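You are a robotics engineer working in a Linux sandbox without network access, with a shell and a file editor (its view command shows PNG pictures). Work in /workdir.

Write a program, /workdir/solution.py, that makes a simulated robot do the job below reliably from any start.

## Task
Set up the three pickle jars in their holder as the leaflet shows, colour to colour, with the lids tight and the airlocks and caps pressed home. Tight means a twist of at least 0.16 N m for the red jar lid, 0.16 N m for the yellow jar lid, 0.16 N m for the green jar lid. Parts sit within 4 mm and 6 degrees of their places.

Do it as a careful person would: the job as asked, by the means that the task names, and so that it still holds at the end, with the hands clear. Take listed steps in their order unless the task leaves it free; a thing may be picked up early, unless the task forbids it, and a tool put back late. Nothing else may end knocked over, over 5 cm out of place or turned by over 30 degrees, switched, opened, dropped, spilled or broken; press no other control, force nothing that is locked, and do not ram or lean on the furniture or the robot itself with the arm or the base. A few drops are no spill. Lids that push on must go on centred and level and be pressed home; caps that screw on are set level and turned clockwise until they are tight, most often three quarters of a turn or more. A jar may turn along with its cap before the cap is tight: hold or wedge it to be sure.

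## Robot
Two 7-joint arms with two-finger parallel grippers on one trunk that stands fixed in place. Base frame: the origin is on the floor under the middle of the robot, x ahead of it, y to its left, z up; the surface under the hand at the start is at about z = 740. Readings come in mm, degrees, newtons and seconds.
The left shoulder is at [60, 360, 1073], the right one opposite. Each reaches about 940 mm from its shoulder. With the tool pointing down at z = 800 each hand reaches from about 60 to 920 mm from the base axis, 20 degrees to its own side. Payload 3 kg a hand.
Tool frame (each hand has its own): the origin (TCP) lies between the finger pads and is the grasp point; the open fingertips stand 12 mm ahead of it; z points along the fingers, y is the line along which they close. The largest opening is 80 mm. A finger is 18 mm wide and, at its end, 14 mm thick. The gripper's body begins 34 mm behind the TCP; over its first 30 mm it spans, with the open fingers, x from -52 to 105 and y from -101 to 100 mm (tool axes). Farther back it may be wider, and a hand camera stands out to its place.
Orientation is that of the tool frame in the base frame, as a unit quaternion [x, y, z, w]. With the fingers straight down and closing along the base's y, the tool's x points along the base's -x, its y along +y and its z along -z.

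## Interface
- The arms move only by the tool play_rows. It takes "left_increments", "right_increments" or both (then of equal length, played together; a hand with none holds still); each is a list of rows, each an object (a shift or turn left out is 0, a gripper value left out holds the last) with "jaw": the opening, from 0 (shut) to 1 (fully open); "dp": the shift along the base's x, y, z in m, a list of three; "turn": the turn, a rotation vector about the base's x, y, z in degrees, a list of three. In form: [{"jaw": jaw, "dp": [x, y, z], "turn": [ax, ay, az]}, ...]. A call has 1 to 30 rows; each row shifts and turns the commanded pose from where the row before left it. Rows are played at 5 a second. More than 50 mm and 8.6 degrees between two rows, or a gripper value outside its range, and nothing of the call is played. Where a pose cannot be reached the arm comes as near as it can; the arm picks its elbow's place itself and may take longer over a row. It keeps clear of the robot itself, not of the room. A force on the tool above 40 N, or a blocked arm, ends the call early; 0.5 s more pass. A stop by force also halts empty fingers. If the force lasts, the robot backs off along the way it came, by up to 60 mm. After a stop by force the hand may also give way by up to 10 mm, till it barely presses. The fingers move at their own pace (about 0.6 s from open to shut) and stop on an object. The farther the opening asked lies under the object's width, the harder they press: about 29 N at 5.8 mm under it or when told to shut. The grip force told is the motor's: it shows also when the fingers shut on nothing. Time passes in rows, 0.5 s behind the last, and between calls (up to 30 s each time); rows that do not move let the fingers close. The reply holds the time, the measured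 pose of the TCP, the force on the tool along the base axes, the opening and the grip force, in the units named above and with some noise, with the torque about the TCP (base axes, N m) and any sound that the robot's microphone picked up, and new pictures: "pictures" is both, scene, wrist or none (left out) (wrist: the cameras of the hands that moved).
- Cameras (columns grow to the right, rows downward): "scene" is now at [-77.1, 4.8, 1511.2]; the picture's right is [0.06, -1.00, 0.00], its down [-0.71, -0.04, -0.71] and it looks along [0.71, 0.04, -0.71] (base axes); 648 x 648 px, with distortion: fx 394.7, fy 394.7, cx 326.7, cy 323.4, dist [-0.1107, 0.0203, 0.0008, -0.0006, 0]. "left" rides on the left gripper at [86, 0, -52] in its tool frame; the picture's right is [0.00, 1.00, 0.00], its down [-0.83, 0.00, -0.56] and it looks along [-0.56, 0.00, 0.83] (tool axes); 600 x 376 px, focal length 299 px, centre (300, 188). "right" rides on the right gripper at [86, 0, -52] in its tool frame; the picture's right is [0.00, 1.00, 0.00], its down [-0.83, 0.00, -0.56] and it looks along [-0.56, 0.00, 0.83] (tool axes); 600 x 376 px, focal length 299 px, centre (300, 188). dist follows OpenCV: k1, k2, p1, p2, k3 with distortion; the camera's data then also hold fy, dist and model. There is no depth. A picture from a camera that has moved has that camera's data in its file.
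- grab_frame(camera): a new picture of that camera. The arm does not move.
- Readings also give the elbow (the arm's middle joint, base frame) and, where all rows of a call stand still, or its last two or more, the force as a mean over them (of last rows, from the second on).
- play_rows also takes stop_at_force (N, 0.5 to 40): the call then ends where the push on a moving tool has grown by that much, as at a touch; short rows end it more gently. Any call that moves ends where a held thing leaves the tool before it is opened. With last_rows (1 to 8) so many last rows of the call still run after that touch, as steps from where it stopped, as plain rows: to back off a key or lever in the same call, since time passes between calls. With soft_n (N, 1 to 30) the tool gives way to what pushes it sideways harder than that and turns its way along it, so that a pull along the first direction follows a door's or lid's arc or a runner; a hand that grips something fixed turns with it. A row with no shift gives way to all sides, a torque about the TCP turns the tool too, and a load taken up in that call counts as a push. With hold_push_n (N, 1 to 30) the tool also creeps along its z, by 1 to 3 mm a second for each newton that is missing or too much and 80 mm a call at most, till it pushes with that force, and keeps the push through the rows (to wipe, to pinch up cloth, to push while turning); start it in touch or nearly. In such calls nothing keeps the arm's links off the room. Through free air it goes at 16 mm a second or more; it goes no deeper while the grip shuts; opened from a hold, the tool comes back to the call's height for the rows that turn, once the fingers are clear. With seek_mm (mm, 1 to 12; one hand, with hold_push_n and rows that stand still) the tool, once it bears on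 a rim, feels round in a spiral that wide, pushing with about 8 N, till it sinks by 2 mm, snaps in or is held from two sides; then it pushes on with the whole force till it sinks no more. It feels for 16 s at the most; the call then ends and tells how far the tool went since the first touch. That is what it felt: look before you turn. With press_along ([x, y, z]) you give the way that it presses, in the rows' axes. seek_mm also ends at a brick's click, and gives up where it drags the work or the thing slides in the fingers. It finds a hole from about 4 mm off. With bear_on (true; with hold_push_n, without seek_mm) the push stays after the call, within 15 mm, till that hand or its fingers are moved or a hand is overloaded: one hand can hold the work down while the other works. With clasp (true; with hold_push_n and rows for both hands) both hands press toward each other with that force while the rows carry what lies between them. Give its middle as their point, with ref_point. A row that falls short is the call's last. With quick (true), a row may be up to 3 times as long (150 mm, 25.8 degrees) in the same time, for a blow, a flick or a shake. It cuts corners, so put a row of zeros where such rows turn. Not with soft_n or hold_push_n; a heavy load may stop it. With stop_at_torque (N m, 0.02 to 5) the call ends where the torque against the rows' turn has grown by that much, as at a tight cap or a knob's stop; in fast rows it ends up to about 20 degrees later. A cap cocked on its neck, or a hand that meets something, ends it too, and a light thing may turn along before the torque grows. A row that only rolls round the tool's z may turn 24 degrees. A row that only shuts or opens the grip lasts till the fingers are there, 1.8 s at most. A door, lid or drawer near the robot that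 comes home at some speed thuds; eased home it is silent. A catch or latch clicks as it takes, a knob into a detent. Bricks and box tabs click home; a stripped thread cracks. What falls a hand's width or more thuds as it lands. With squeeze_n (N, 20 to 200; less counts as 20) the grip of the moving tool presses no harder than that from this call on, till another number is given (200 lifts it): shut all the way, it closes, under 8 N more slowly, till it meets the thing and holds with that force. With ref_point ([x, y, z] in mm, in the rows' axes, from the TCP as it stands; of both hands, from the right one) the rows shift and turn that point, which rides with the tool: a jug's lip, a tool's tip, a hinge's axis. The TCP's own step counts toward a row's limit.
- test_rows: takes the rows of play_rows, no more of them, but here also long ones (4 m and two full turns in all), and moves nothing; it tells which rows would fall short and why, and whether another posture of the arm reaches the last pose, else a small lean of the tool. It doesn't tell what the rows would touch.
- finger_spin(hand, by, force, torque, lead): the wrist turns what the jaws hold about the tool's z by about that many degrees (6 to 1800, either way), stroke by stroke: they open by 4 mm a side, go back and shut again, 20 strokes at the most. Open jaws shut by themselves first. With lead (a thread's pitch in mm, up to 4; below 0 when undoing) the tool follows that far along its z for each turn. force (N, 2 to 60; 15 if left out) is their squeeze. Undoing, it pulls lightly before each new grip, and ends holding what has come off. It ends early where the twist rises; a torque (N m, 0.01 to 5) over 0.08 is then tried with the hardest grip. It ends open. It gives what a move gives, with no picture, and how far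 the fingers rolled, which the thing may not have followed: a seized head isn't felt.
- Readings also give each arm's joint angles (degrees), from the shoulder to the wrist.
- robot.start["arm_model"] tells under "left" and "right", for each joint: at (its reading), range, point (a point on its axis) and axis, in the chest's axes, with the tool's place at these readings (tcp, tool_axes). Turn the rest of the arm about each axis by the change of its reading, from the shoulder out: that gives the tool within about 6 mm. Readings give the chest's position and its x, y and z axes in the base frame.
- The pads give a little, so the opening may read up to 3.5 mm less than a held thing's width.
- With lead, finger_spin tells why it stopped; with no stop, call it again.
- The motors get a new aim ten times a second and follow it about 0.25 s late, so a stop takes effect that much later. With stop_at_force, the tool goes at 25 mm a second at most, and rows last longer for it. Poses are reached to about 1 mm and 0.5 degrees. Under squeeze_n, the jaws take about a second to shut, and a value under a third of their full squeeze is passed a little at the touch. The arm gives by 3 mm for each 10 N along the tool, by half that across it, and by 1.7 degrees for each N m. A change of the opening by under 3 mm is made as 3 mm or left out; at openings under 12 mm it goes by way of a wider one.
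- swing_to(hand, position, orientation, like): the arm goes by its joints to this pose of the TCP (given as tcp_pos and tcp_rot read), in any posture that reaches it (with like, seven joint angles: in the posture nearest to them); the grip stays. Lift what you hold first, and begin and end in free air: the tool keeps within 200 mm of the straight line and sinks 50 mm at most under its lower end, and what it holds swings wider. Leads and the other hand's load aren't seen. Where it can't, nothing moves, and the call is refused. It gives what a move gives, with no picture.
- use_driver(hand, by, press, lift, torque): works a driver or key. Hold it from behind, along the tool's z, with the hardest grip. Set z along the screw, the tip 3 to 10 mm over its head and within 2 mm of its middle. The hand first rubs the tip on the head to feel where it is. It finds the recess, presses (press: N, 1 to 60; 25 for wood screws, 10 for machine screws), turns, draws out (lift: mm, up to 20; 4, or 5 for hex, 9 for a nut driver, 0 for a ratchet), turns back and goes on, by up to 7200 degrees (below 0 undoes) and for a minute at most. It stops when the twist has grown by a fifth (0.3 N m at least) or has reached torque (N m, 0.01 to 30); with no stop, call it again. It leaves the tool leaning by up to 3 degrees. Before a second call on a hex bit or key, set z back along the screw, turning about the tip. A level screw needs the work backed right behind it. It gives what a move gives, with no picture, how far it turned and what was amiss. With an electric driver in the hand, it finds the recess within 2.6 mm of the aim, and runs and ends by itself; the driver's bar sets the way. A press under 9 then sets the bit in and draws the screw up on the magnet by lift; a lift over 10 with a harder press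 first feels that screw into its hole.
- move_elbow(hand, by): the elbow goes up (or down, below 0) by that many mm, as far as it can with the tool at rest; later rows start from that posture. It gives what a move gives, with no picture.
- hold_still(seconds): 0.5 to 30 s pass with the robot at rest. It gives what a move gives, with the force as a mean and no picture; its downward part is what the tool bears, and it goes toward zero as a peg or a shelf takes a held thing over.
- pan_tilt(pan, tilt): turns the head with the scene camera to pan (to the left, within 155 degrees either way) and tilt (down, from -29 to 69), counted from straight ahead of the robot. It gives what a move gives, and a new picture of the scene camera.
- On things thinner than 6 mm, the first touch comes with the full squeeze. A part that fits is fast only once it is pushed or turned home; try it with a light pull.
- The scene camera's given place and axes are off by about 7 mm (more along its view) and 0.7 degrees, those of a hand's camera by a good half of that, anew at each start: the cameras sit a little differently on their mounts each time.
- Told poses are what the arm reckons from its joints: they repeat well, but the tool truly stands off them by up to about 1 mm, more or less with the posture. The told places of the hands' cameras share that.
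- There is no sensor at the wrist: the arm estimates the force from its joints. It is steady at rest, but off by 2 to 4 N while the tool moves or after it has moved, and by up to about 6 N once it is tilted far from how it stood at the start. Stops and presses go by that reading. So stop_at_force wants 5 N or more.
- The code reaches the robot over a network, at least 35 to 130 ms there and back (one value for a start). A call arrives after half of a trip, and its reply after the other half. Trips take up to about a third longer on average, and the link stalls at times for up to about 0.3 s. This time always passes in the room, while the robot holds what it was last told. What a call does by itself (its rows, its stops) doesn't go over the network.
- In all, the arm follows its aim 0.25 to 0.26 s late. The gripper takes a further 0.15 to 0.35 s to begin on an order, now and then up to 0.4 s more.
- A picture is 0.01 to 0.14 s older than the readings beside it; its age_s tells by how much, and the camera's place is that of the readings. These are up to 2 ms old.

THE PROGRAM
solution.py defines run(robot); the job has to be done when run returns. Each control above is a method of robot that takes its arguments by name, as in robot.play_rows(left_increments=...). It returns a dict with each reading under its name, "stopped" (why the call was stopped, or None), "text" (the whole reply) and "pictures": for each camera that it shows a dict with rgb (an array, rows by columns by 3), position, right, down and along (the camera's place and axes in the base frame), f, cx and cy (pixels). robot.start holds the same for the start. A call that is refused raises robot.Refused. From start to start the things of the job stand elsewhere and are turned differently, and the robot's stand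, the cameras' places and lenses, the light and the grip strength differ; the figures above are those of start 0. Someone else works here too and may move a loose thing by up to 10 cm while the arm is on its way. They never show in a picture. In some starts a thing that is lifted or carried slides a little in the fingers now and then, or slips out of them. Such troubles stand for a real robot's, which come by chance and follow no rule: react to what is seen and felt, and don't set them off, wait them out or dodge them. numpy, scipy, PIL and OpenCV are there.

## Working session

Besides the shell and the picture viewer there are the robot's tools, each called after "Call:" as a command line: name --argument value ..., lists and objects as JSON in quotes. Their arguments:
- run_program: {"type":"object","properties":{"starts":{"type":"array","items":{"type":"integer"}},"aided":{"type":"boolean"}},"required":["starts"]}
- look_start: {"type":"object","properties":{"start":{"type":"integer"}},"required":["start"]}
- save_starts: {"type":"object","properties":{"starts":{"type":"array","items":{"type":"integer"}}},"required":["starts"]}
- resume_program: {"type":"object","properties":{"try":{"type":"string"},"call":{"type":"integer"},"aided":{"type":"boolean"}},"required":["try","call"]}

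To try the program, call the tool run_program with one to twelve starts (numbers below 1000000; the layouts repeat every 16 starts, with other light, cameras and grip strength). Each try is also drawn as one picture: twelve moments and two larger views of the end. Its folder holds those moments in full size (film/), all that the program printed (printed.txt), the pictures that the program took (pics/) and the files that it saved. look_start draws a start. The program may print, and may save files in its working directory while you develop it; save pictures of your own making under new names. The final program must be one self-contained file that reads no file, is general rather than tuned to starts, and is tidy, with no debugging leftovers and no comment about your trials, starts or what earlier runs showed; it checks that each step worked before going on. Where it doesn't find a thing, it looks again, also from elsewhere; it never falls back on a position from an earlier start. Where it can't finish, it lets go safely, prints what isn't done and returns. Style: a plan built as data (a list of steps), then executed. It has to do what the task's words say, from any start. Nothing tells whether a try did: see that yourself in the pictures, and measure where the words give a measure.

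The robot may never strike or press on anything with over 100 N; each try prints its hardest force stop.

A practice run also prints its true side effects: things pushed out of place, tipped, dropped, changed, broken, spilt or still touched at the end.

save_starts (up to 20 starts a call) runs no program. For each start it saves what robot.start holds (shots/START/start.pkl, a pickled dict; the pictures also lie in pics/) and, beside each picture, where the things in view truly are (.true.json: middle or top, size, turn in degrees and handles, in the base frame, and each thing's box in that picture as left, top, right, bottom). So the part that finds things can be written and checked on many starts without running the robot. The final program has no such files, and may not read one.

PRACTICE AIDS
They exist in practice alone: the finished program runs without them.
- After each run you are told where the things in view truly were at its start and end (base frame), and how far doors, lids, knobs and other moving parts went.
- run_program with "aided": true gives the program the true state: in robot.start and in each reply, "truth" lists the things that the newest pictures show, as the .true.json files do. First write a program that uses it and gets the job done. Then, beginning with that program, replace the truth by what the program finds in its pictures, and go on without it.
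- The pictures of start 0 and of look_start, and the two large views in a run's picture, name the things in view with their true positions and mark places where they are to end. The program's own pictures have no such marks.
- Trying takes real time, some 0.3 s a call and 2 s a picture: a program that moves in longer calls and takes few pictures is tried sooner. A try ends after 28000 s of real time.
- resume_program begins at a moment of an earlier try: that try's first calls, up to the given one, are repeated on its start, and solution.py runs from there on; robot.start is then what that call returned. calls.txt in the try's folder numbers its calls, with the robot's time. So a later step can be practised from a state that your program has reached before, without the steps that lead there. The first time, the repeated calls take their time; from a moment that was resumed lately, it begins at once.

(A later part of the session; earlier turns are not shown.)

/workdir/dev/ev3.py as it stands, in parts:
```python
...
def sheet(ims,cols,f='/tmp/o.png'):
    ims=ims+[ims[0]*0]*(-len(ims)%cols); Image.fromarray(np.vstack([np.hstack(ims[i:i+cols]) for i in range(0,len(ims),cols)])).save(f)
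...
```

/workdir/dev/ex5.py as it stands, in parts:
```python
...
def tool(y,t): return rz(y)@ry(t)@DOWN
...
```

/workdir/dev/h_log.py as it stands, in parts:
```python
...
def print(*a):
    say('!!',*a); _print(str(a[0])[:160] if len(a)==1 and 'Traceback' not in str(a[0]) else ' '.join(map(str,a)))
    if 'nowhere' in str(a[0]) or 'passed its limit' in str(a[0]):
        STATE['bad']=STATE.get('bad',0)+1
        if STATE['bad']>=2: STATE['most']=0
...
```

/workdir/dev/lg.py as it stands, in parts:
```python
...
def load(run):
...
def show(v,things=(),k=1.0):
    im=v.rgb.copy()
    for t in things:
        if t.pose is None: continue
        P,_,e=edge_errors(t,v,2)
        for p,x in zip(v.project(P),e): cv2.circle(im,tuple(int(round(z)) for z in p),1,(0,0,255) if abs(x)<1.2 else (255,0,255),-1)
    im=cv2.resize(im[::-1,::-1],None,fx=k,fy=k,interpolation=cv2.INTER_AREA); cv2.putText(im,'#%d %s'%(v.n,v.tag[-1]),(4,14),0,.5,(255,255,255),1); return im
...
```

```bash
cd /workdir && sed -n 19,42p runs/022_start115/trace.txt | cut -c1-200; sed -n 155,168p runs/022_start115/trace.txt | cut -c1-200; echo; awk '/STEP press the red airlock/{f=1} /STEP press the green airlock/{f=0} f' runs/022_start109/trace.txt | cut -c1-190 | head -70
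```

```text
 156.7 #118   take red jar (878.5,419.2,799.0) left slant 15 skew 0 cost 1.6 
 163.3 #122    recheck True red jar ag 0.97/106 err (0.8,-2.1,0.0) lean 0.0/0
 166.8 #124     feel 8.0 free (0.1,0.4,-0.2) z 854.2
 166.8 #125    recheck True red jar ag 0.98/120 err (0.7,-2.1,0.0) lean 0.0/0
 168.7 #126     shut 51.2 45.0
 178.3 #132    grasp red jar ag 0.98/120 err (-1.0,-1.4,-0.1) lean 1.3/1 change (2.2,0.4,4.4) (-0.1,1.2,-2.6)
 178.3 #132    holder holder ag 0.67/2441 err (0.3,-2.8,-0.0) lean 0.0/0
 179.4 #134    grasp red jar ag 0.99/120 err (-0.3,-2.5,-0.5) lean 0.2/1 change (0.3,0.5,0.2) (-0.1,0.2,-0.1)
 190.7 #139     elbow left [-92.9, 323.8, 1359.1]
 220.9 #157 !! stand the red jar in its pocket: the holder did not show where it had been
 220.9 #157 STEP stand the red jar in its pocket
 232.6 #162    grasp red jar ag 0.99/120 err (-0.4,-0.6,-0.4) lean 0.2/1 change (0.2,-0.8,-1.0) (-0.0,-0.4,-0.3)
 235.9 #164     feel 8.0 touch (-0.6,0.1,6.0) z 858.5
 238.1 #167    recheck True red jar ag 0.97/105 err (-0.3,-1.1,-0.0) lean 0.0/0
 238.1 #167   take red jar (418.7,158.9,799.0) left slant 10 skew 0 cost 1.3 
 248.6 #172     elbow right [-73.0, -279.9, 1359.9]
 252.0 #176    recheck True red jar ag 0.95/98 err (-0.1,-1.6,-0.0) lean 0.0/0
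 255.5 #178     feel 8.0 free (0.2,0.5,-0.3) z 853.6
 255.5 #179    recheck True red jar ag 0.28/120 err (-0.5,-1.6,-0.0) lean 0.0/0
 257.4 #180     shut 51.2 45.4
 263.5 #185    grasp red jar ag 0.97/120 err (-0.3,-1.9,-1.3) lean 0.4/0 change (-0.1,0.3,0.6) (-0.1,0.3,0.3)
 263.5 #185    holder holder ag 0.84/368 err (0.2,-2.0,-0.0) lean 0.0/0
 263.5 #185    lined holder ag 0.84/368 err (0.2,-2.0,-0.0) lean 0.0/0 off (-1.1,-2.0) z 863.2
 267.3 #187     feel 8.0 free (-0.2,-0.6,2.0) z 862.2
 632.9 #379 STEP press the yellow airlock into its lid
 632.9 #379   take yellow airlock (666.9,-99.0,756.0) left slant 65 skew 0 cost 6.1 
 642.8 #384    recheck True yellow airlock ag 0.87/179 err (-0.3,-1.4,-0.0) lean 90.0/90
 646.2 #386     feel 8.0 free (0.4,0.8,-0.4) z 755.6
 646.2 #387    recheck True yellow airlock ag 0.56/245 err (0.0,-1.6,-0.0) lean 90.0/90
 648.1 #388     shut 31.6 45.1
 660.3 #395    grasp yellow airlock ag 0.84/212 err (2.2,-3.6,1.1) lean 2.2/0 change (-2.3,-0.1,2.3) (-0.3,-2.1,0.5)
 660.3 #395    holder holder ag 0.00/0 err (1.6,-2.6,-0.0) lean 0.0/0
 660.3 #395    lined yellow lid ag 0.22/109 err (0.9,-2.9,-0.5) lean 0.0/0 off (0.3,1.3) z 925.8
 662.8 #397     feel 8.0 touch (0.3,0.1,12.7) z 935.5
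 680.4 #398     play_rows ['the left tool went since the first touch: [0.0, -0.4, 0.0]'] [766.6, 110.2, 926.9]
 684.1 #399     ['heard: snap']
 684.1 #399     feel 29.0 touch (0.5,0.4,28.0) z 925.9
 687.4 #402    seated yellow airlock ag 0.00/95 err (0.9,-2.9,-0.0) lean 0.0/0 fast True

 583.0 #374 STEP press the red airlock into its lid
 583.0 #374   take red airlock (779.5,-148.8,756.0) right slant 90 skew -30 cost 12.7 to (471.8,-231.8,756.0) lean 90
 601.2 #380    recheck True red airlock ag 0.91/182 err (-0.4,-2.1,0.0) lean 90.0/90
 604.0 #382     STOP play_rows stopped in row 6 (right hand): the arm was blocked (forearm on something outside); the commanded pose is now the measured one
 604.0 #382     feel 8.0 touch (5.9,2.3,39.7) z 801.6
 605.1 #383 !! press the red airlock into its lid: the hand met something over the red airlock
 605.1 #383 STEP press the red airlock into its lid
 605.1 #383    SEARCH red airlock
 641.8 #408    examine True (779.4,-148.0,756.0) red airlock ag 0.97/128 err (-0.4,-1.6,-0.0) lean 90.0/90
 641.8 #408    found red airlock (779.6,-148.6,756.0) lean 90 
 641.8 #408   take red airlock (779.6,-148.6,756.0) right slant 90 skew -40 cost 12.9 to (471.8,-231.8,756.0) lean 90
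 662.6 #413    recheck True red airlock ag 0.92/125 err (-0.5,-0.7,-0.0) lean 90.0/90
 665.9 #415     feel 8.0 touch (4.8,3.1,11.8) z 767.8
 666.9 #416 !! press the red airlock into its lid: the hand met something over the red airlock
 666.9 #416 STEP press the red airlock into its lid
 666.9 #416    SEARCH red airlock
 702.0 #441    examine True (779.7,-147.7,756.0) red airlock ag 0.98/129 err (-0.4,-1.2,0.0) lean 90.0/90
 702.0 #441    found red airlock (779.6,-148.2,756.0) lean 90 
 702.0 #441   take red airlock (779.6,-148.2,756.0) right slant 86 skew 65 cost 14.1 to (471.8,-231.8,756.0) lean 90
 721.0 #445    recheck True red airlock ag 0.95/186 err (-1.2,-1.0,0.0) lean 90.0/90
 724.4 #447     STOP play_rows stopped in row 9 (right hand): the arm was blocked (forearm on something outside); the commanded pose is now the measured one
 724.4 #447     feel 8.0 touch (5.4,2.7,21.0) z 780.6
 725.4 #448 !! press the red airlock into its lid: the hand met something over the red airlock
 725.4 #448 STEP press the red airlock into its lid
 725.4 #448    SEARCH red airlock
 758.6 #472    examine True (779.4,-147.8,756.0) red airlock ag 0.98/128 err (-0.8,-1.2,-0.0) lean 90.0/90
 758.6 #472    found red airlock (779.2,-148.2,756.0) lean 90 
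 758.6 #472   take red airlock (779.2,-148.2,756.0) right slant 80 skew -60 cost 15.4 to (471.8,-131.8,756.0) lean 90
 779.0 #475     STOP play_rows stopped in row 3 (right hand): the arm was blocked (forearm on something outside); the commanded pose is now the measured one
 779.0 #475 !! press the red airlock into its lid: stopped in row 3 (right hand): the arm was blocked (forearm on something outside); the commanded pose is now the measured one
 779.0 #475 STEP press the red airlock into its lid
 779.0 #475   take red airlock (779.2,-148.2,756.0) right slant 90 skew 0 cost 16.0 to (471.8,-231.8,756.0) lean 90
 804.4 #482    recheck True red airlock ag 0.95/124 err (-0.6,0.0,-0.0) lean 90.0/90
 807.7 #484     STOP play_rows stopped in row 9 (right hand): the arm was blocked (forearm on something outside); the commanded pose is now the measured one
 807.7 #484     feel 8.0 touch (6.3,2.0,22.9) z 784.8
 808.7 #485 !! press the red airlock into its lid: the hand met something over the red airlock
 808.7 #485 STEP press the red airlock into its lid
 808.7 #485    SEARCH red airlock
 845.0 #510    examine True (779.4,-148.0,756.0) red airlock ag 0.96/128 err (-0.6,-1.1,-0.0) lean 90.0/90
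 845.0 #510    found red airlock (779.4,-148.1,756.0) lean 90 
 845.0 #510   take red airlock (779.4,-148.1,756.0) right slant 86 skew 65 cost 16.3 to (440.0,-145.0,756.0) lean 90
 865.6 #514    recheck True red airlock ag 0.58/149 err (0.1,-1.2,-0.0) lean 90.0/90
 869.6 #516     feel 8.0 touch (0.2,-0.3,-0.1) z 759.7
 869.6 #517    recheck True red airlock ag 0.16/182 err (0.6,-1.9,-0.0) lean 90.0/90
 871.2 #518     shut 36.2 28.1
 880.4 #524    grasp red airlock ag 0.10/87 err (25.3,13.5,-6.6) lean 90.0/100 change (-0.4,-0.0,-0.8) (-0.2,-0.1,-0.0)
 884.4 #526     feel 8.0 touch (0.6,-0.1,5.8) z 758.7
 887.0 #529    recheck False red airlock ag 0.03/150 err (25.0,13.0,0.0) lean 90.0/90
 887.0 #529    SEARCH red airlock
 924.4 #552    examine True (415.3,-113.9,756.0) red airlock ag 0.96/165 err (0.3,-1.3,-0.0) lean 90.0/90
 924.4 #552    found red airlock (415.3,-114.3,756.0) lean 90 
 924.4 #552   take red airlock (415.3,-114.3,756.0) left slant 65 skew 0 cost 6.8 
 935.5 #557     elbow right [-76.8, -285.8, 1360.0]
 942.0 #562    recheck True red airlock ag 0.98/173 err (-0.3,1.2,-0.0) lean 90.0/90
 945.6 #564     feel 8.0 free (1.2,-0.3,-0.6) z 755.4
 945.6 #565    recheck True red airlock ag 0.64/254 err (-1.5,0.1,-0.0) lean 90.0/90
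 947.6 #566     shut 31.4 28.0
 958.3 #572    grasp red airlock ag 0.99/206 err (0.8,-0.8,-0.7) lean 1.4/1 change (0.8,-0.3,1.2) (0.0,-1.5,-0.1)
 958.3 #572    holder holder ag 0.00/0 err (1.0,-2.4,-0.0) lean 0.0/0
 959.4 #574    grasp red airlock ag 1.00/206 err (0.9,-1.6,0.2) lean 0.2/1 change (-0.3,-0.1,0.4) (0.0,-0.1,-0.0)
 959.4 #574    holder holder ag 0.00/0 err (0.8,-3.0,-0.0) lean 0.0/0
 959.4 #574    lined red lid ag 0.98/102 err (1.3,-1.8,-0.5) lean 0.0/0 off (0.5,-0.3) z 928.3
 962.5 #576     feel 8.0 touch (-0.2,0.3,3.7) z 929.0
 966.1 #577     ['heard: snap']
 966.1 #577     feel 29.0 touch (-0.1,0.4,27.6) z 927.6
 968.3 #580    seated red airlock ag 0.00/105 err (1.3,-1.8,0.0) lean 0.0/0 fast True
```

```bash
cd /workdir && python3 - <<'E'
import sys; sys.path.insert(0,'dev')
from lg import *
ims=[]
V=load('022_start113'); ims+=[show(v,[],.75) for v in V if 650<v.n<=706][-8:]
print([v.n for v in V if 650<v.n<=706])
V=load('022_start115'); ims+=[show(v,[v.T['holder',None],v.T['jar','yellow']],.75) for v in V if 128<v.n<=134][:1]
V=load('022_start109'); W=[v for v in V if v.tag[-1]=='take' and np.linalg.norm(v.tool[:2,3]-(780,-147))<60]; print([v.n for v in W]); ims+=[show(v,[v.T['airlock','red']],.75) for v in W[:3]]
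sheet(ims,4)
E
```

```text
[654, 659, 668, 673, 679, 683, 687, 691, 697, 701, 706]
[380, 413, 445, 482, 514, 517]
```

View /tmp/o.png

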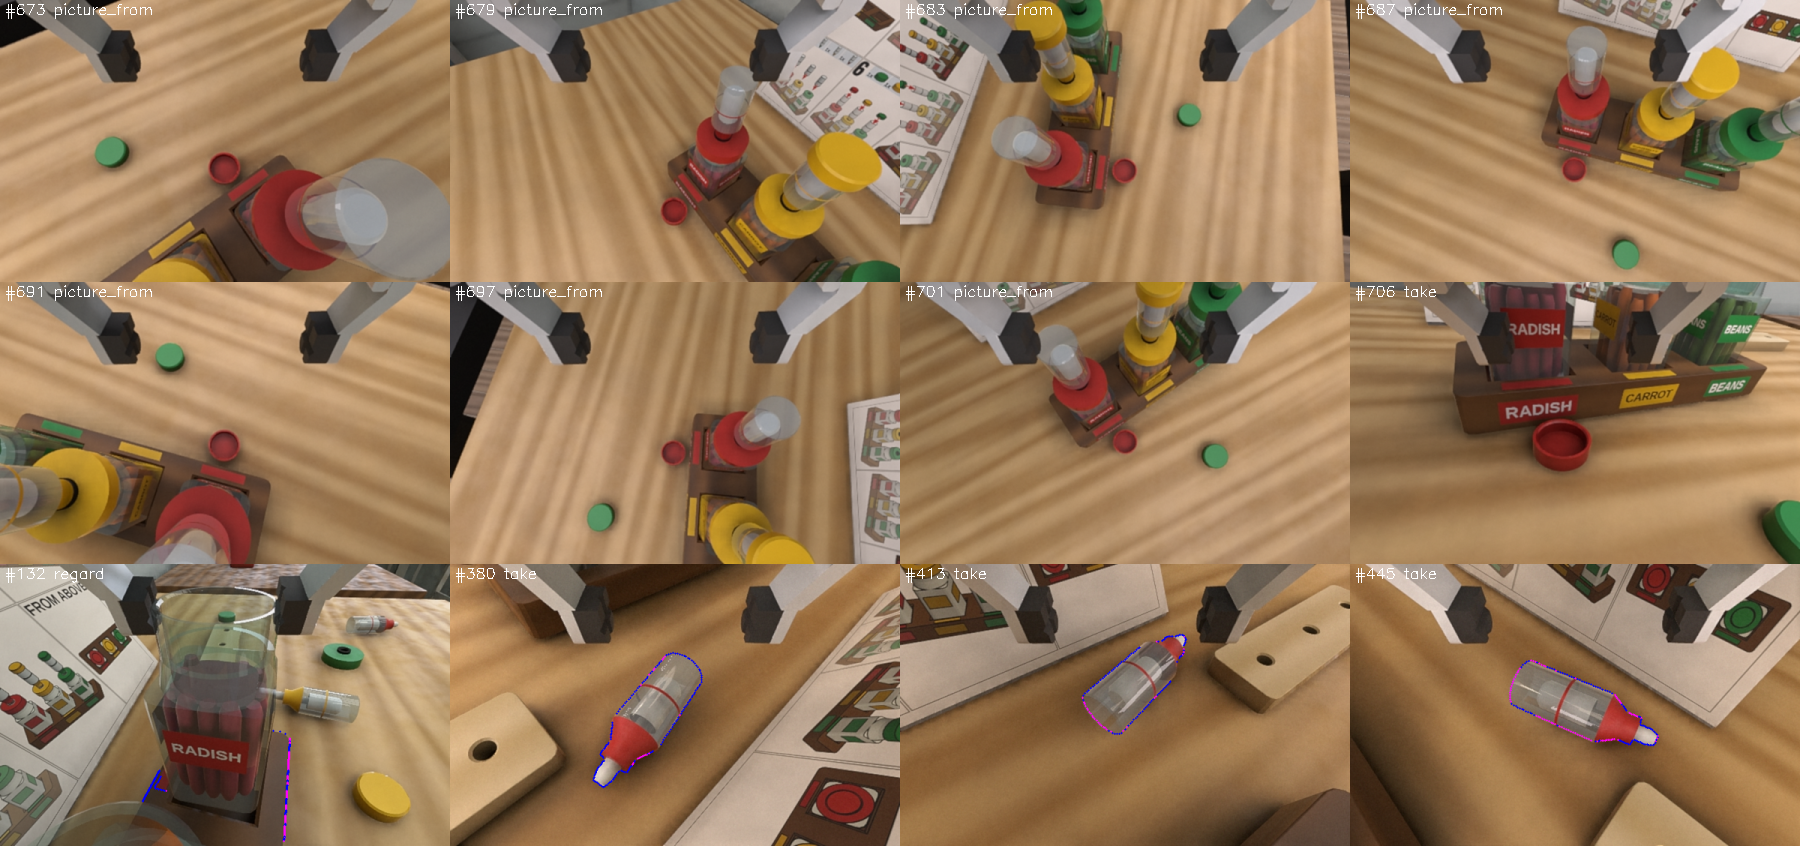

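```bash
cd /workdir; wc -l dev/src/*.py; cat dev/build.sh; cat dev/src/00* 2>/dev/null; cat dev/src/10_geometry.py
```

```text
  314 dev/src/10_geometry.py
  535 dev/src/20_vision.py
  137 dev/src/30_reach.py
  222 dev/src/40_hand.py
  279 dev/src/50_planner.py
  271 dev/src/60_scene.py
  354 dev/src/70_job.py
 2112 total
#!/bin/sh
cd /workdir; cat dev/src/*.py > solution.py; cp solution.py dev/sol.py
[ -n "$1" ] && for f in "$@"; do cat dev/$f.py >> solution.py; done
python3 -m py_compile solution.py
"""Set up three pickle jars in their holder: jars, weights, lids, airlocks, caps.

Everything is found with the two hand cameras, by fitting the outlines of coloured models to
the pictures. Lengths are in mm, angles in degrees, poses are 4 x 4 matrices in the base frame.
"""
from collections import Counter
from collections.abc import Callable
from dataclasses import dataclass, replace
from functools import cache, cached_property, partial
from itertools import product

import cv2
import numpy as np
from scipy.spatial.transform import Rotation

TABLE = 740.0
HANDS = ("left", "right")
COLOURS = ("red", "yellow", "green")
UP = np.array([0.0, 0.0, 1.0])
WORK_AREA = ((250.0, 1010.0), (-600.0, 650.0))


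# ---------------------------------------------------------------- poses

def spin(axis, degrees):
    """The rotation matrix for a turn about an axis."""
    axis = np.asarray(axis, float)
    return Rotation.from_rotvec(axis / np.linalg.norm(axis) * degrees, degrees=True).as_matrix()


def turned(yaw=0.0, tilt=0.0):
    """A tilt about y, then a yaw about z."""
    (cy, ct), (sy, st) = np.cos(np.radians([yaw, tilt])), np.sin(np.radians([yaw, tilt]))
    return np.array([[cy * ct, -sy, cy * st], [sy * ct, cy, sy * st], [-st, 0.0, ct]])


def pointing(yaw=0.0, tilt=0.0):
    """The tool pointing down; a positive tilt swings the fingers to the camera's side."""
    return turned(yaw, tilt + 180.0)


def pose_of(position=(0.0, 0.0, 0.0), rotation=np.eye(3)):
    pose = np.eye(4)
    pose[:3, :3], pose[:3, 3] = rotation, position
    return pose


def shifted(pose, by):
    """Poses moved by vectors; either may be a stack."""
    by = np.asarray(by, float)
    change = np.zeros(by.shape[:-1] + (4, 4))
    change[..., :3, 3] = by
    return pose + change


def at_height(pose, z):
    return shifted(pose, UP * (z - pose[2, 3]))


def inverse(pose):
    return pose_of(-pose[:3, 3] @ pose[:3, :3], pose[:3, :3].T)


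def apply(pose, points):
    """Points given in a pose's frame, in the frame outside; the pose may be a stack."""
    origin = pose[..., :3, 3] if pose.ndim == 2 else pose[..., None, :3, 3]
    return np.asarray(points, float) @ np.swapaxes(pose[..., :3, :3], -1, -2) + origin


def rotation_vector(matrix):
    return Rotation.from_matrix(matrix).as_rotvec(degrees=True)


def apart(a, b):
    """How far two poses lie from each other: (mm, degrees)."""
    return (np.linalg.norm(a[:3, 3] - b[:3, 3]),
            np.linalg.norm(rotation_vector(a[:3, :3] @ b[:3, :3].T)))


def heading(vector):
    return np.degrees(np.arctan2(vector[1], vector[0]))


def lean(pose):
    """The angle between a thing's own axis and the vertical."""
    return np.degrees(np.arccos(np.clip(pose[2, 2], -1.0, 1.0)))


def wrapped(degrees):
    return (degrees + 180.0) % 360.0 - 180.0


def spaced(points, distance):
    """The points in their order, without those that lie near an earlier one."""
    chosen = []
    for point in points:
        if all(np.linalg.norm(point - other) > distance for other in chosen):
            chosen.append(point)
    return chosen


def ramp(value, low, high):
    return np.clip((value - low) / (high - low), 0.0, 1.0)


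# ---------------------------------------------------------------- the things

def rings(*profile, count=40):
    """Points on circles round z, given as (radius, height)."""
    angle = np.arange(count) * 2 * np.pi / count
    return np.concatenate([np.c_[r * np.cos(angle), r * np.sin(angle), np.full(count, float(z))]
                           for r, z in profile])


def corners(xs, ys, zs):
    return np.array(list(product(xs, ys, zs)), float)


def shell(xs, ys, zs, step=10.0):
    """Points all over the faces of a box."""
    spans = [np.linspace(a, b, int(np.ceil((b - a) / step)) + 1) for a, b in (xs, ys, zs)]
    points = corners(*spans)
    return points[((points == points.min(0)) | (points == points.max(0))).any(1)]


@dataclass
class Patch:
    """A convex piece of one tint ("{}": the thing's colour). Higher layers hide lower ones."""
    tint: str
    points: np.ndarray
    facing: np.ndarray = None
    layer: int = 0
    least_slant: float = 0.2


@dataclass
class Rim:
    """A circle on a round wall, with the tint above (side 1) or below it (side -1)."""
    tint: str
    radius: float
    height: float
    side: int


@dataclass
class Grip:
    """A stretch of a thing by which it can be taken."""
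    width: float
    low: float
    high: float
    cost: float = 0.0
    slant: float = 180.0           # the most that the fingers may lean from the thing's top
    final: bool = True             # whether the thing can go into its seat held so
    leans: tuple = (0, 180)        # how the thing may lie to be taken so
    backs: tuple = (0, 3, 6)       # how far the TCP may stop short of the thing's axis


@dataclass
class Seat:
    """How a part sits on the one before it."""
    host: str
    height: float                  # of its origin over the host's
    depth: float                   # how far it goes in
    slant: float                   # the most that the hand may lean as it puts it in
    proud: float = 3.0             # the most that it stands out when it is merely set in


@dataclass
class Shape:
    """A kind of thing. Its origin is the middle of its foot as it stands when assembled."""
    patches: list
    solid: np.ndarray
    anchors: tuple = (0,)          # the patches whose blobs suggest where it is
    rests: tuple = (0,)            # the leans at which it can lie; the first is the usual one
    round: bool = True
    rims: tuple = ()
    disc: float = None             # a flat thing's thickness at its edge
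    grips: tuple = ()
    seat: Seat = None

    def __post_init__(self):
        self.height = self.solid[:, 2].max()
        self.middle = UP * self.height / 2
        self.radius = np.linalg.norm(self.solid - self.middle, axis=1).max()
        self.girth = np.linalg.norm(self.solid[:, :2], axis=1).max()

    def resting(self, xy, rotation, support=TABLE):
        """The pose with its middle over xy and its lowest point on the support."""
        foot = (self.solid @ rotation[2]).min()
        return pose_of([*(xy - (rotation @ self.middle)[:2]), support - foot], rotation)


POCKET = {"red": -95.0, "yellow": 0.0, "green": 95.0}
LEAFLET_FACE = turned(0, 27)
AIRLOCK_PROFILE = ((3.3, 0), (5, 4.5), (5, 12.5), (8.9, 12.6), (8.9, 21), (16, 33), (16, 90))
MARKS = [Patch(f"{colour} print", corners((x - 24, x + 24), (-44.5, -35.5), (34.3,)), UP, 1)
         for colour, x in POCKET.items()]
NAME_PLATES = corners((-130, 130), (-48,), (4, 30))


def label(tint, yaw, foot=(0, 0, 0)):
    """The label on one face of a jar."""
    return Patch(tint, corners((29.2,), (-20, 20), (46, 70)) @ turned(yaw).T + foot, turned(yaw)[:, 0])


SHAPES = {
    "holder": Shape(
        MARKS + [Patch("oak", np.r_[corners((-148, 148), (-43, 43), (34,)),
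                                    corners((-143, 143), (-48, 48), (34,))], UP)],
        shell((-148, 148), (-48, 48), (0, 34)), anchors=(0, 1, 2), round=False),
    "filled holder": Shape(
        [replace(mark, facing=turned(-90, 60)[:, 2], least_slant=0.4) for mark in MARKS]
        + [label(f"{colour} print", yaw, (x, 0, 9)) for yaw in (-90, 90) for colour, x in POCKET.items()],
        shell((-148, 148), (-48, 48), (0, 34)), anchors=range(9), round=False),
    "rack": Shape(
        [Patch("pale", corners((-85, 85), (-26, 26), (18,)), UP)],
        shell((-85, 85), (-26, 26), (0, 18)), round=False),
    "leaflet": Shape(
        [Patch("paper", corners((0,), (-210, 210), (0, 297)) @ LEAFLET_FACE.T, -LEAFLET_FACE[:, 0])],
        np.r_[shell((-1, -1), (-212, 212), (0, 297)) @ LEAFLET_FACE.T,
              shell((130, 195), (-212, 212), (265, 265))], round=False),
    "jar": Shape(
        [label("{} print", yaw) for yaw in (0, 90, 180, 270)],
        np.r_[shell((-29, 29), (-29, 29), (0, 84)),
              rings((28, 91), (26, 98), (26, 108), (26, 118), count=24)],
        rests=(0, 90), round=False,
        grips=(Grip(54, 99, 118, leans=(0, 30)),
               Grip(58, 28, 83, final=False, leans=(30, 180), backs=(15, 18, 21))),
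        seat=Seat("holder", 9, 25, 45)),
    "weight": Shape(
        [Patch("glass", rings((19.7, 0), (21.5, 1.8), (21.5, 10.6), (20.3, 11.8))),
         Patch("glass", rings((7, 11.8), (7, 25.8), (5.8, 27), count=20))],
        np.r_[rings((21.5, 0), (21.5, 11), (12, 11), count=24), rings((7, 19), (7, 27), count=12)],
        rests=(0, 90, 132, 180), disc=11.8,
        grips=(Grip(14, 12.5, 27, slant=90), Grip(43, 0, 11, final=False)), seat=Seat("jar", 84, 34, 15)),
    "lid": Shape(
        [Patch("{}", rings((29.6, 0), (29.6, 15))),
         Patch("black", rings((10, 15), (10, 19), count=24), UP, 1, -0.02)],
        np.r_[rings((29.5, 0), (29.5, 15), (20, 15), count=32), rings((10, 19), count=12)],
        rests=(0, 90, 168, 180), disc=15,
        grips=(Grip(59, 0, 19),), seat=Seat("jar", 106, 12, 35, 9)),
    "airlock": Shape(
        [Patch("{}", rings(*AIRLOCK_PROFILE[4:6]), -UP, 0, -0.88),
         Patch("{}", rings(*AIRLOCK_PROFILE[3:5], count=24), -UP, 0, -0.88),
         Patch("grey", rings(*AIRLOCK_PROFILE[5:])),
         Patch("grey", rings(*AIRLOCK_PROFILE[:3], count=16))],
        np.r_[rings(*AIRLOCK_PROFILE[:5], count=12),
              rings(*[(16, z) for z in np.linspace(33, 90, 8)], (8, 90), count=16)],
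        rests=(90, 180),
        rims=(Rim("{}", 16, 33, -1), Rim("{}", 16.2, 57.3, 1), Rim("{}", 16.2, 59.2, -1)),
        grips=(Grip(32, 41, 73), Grip(32, 49, 81, 0.3), Grip(32, 57, 89, 1.0)),
        seat=Seat("lid", 8, 11, 65, 4.5)),
    "cap": Shape(
        [Patch("{}", rings((18.9, 0), (18.9, 11.8), (17.7, 13)))],
        rings((19, 0), (19, 13), (9, 13), count=24),
        rests=(0, 90, 180), disc=13,
        grips=(Grip(38, 0, 13),), seat=Seat("airlock", 80.3, 10, 50, 6)),
}


@dataclass(eq=False)
class Thing:
    kind: str
    colour: str = None
    pose: np.ndarray = None        # None while its place is not known
    placed: bool = False           # in its seat
    fast: bool = False             # screwed tight or snapped in, if it is made for that
    trace: np.ndarray = None       # where it was before it went astray

    @property
    def shape(self):
        return SHAPES[self.kind]

    @property
    def name(self):
        return f"{self.colour} {self.kind}" if self.colour else self.kind

    @property
    def key(self):
        return self.kind, self.colour

    @property
    def middle(self):
        return apply(self.pose, self.shape.middle)

    @property
    def points(self):
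        return apply(self.pose, self.shape.solid)

    def tint(self, part):
        return part.tint.format(self.colour)

    def at(self, pose):
        return replace(self, pose=pose)

    def lose(self):
        if self.pose is not None:
            self.trace = np.r_[self.middle[:2], TABLE + 10]
        self.pose, self.placed, self.fast = None, False, False


# The hand as boxes in the tool frame: (x range, y range, z range).
HAND_BODY = [((-23, 23), (-102, 102), (-100, -34)), ((-52, -23), (-19, 19), (-82, -45)),
             ((23, 80), (-8, 8), (-100, -66)), ((76, 97), (-15, 15), (-86, -49)),
             ((97, 113), (-15, 15), (-86, -62)), ((-47, 47), (-95, 102), (-170, -100))]
CAMERA = np.array([86.0, 0.0, -52.0])
CAMERA_ALONG = np.array([-0.56, 0.0, 0.83])


def finger_boxes(opening):
    pieces = [(9, 0, 14, (-2, 12)), (10, 0, 20, (-12, -2)), (11, 4, 27, (-36, -12))]
    return [((-x, x), sorted(side * (opening / 2 + y) for y in (near, far)), zs)
            for side in (-1, 1) for x, near, far, zs in pieces]
```

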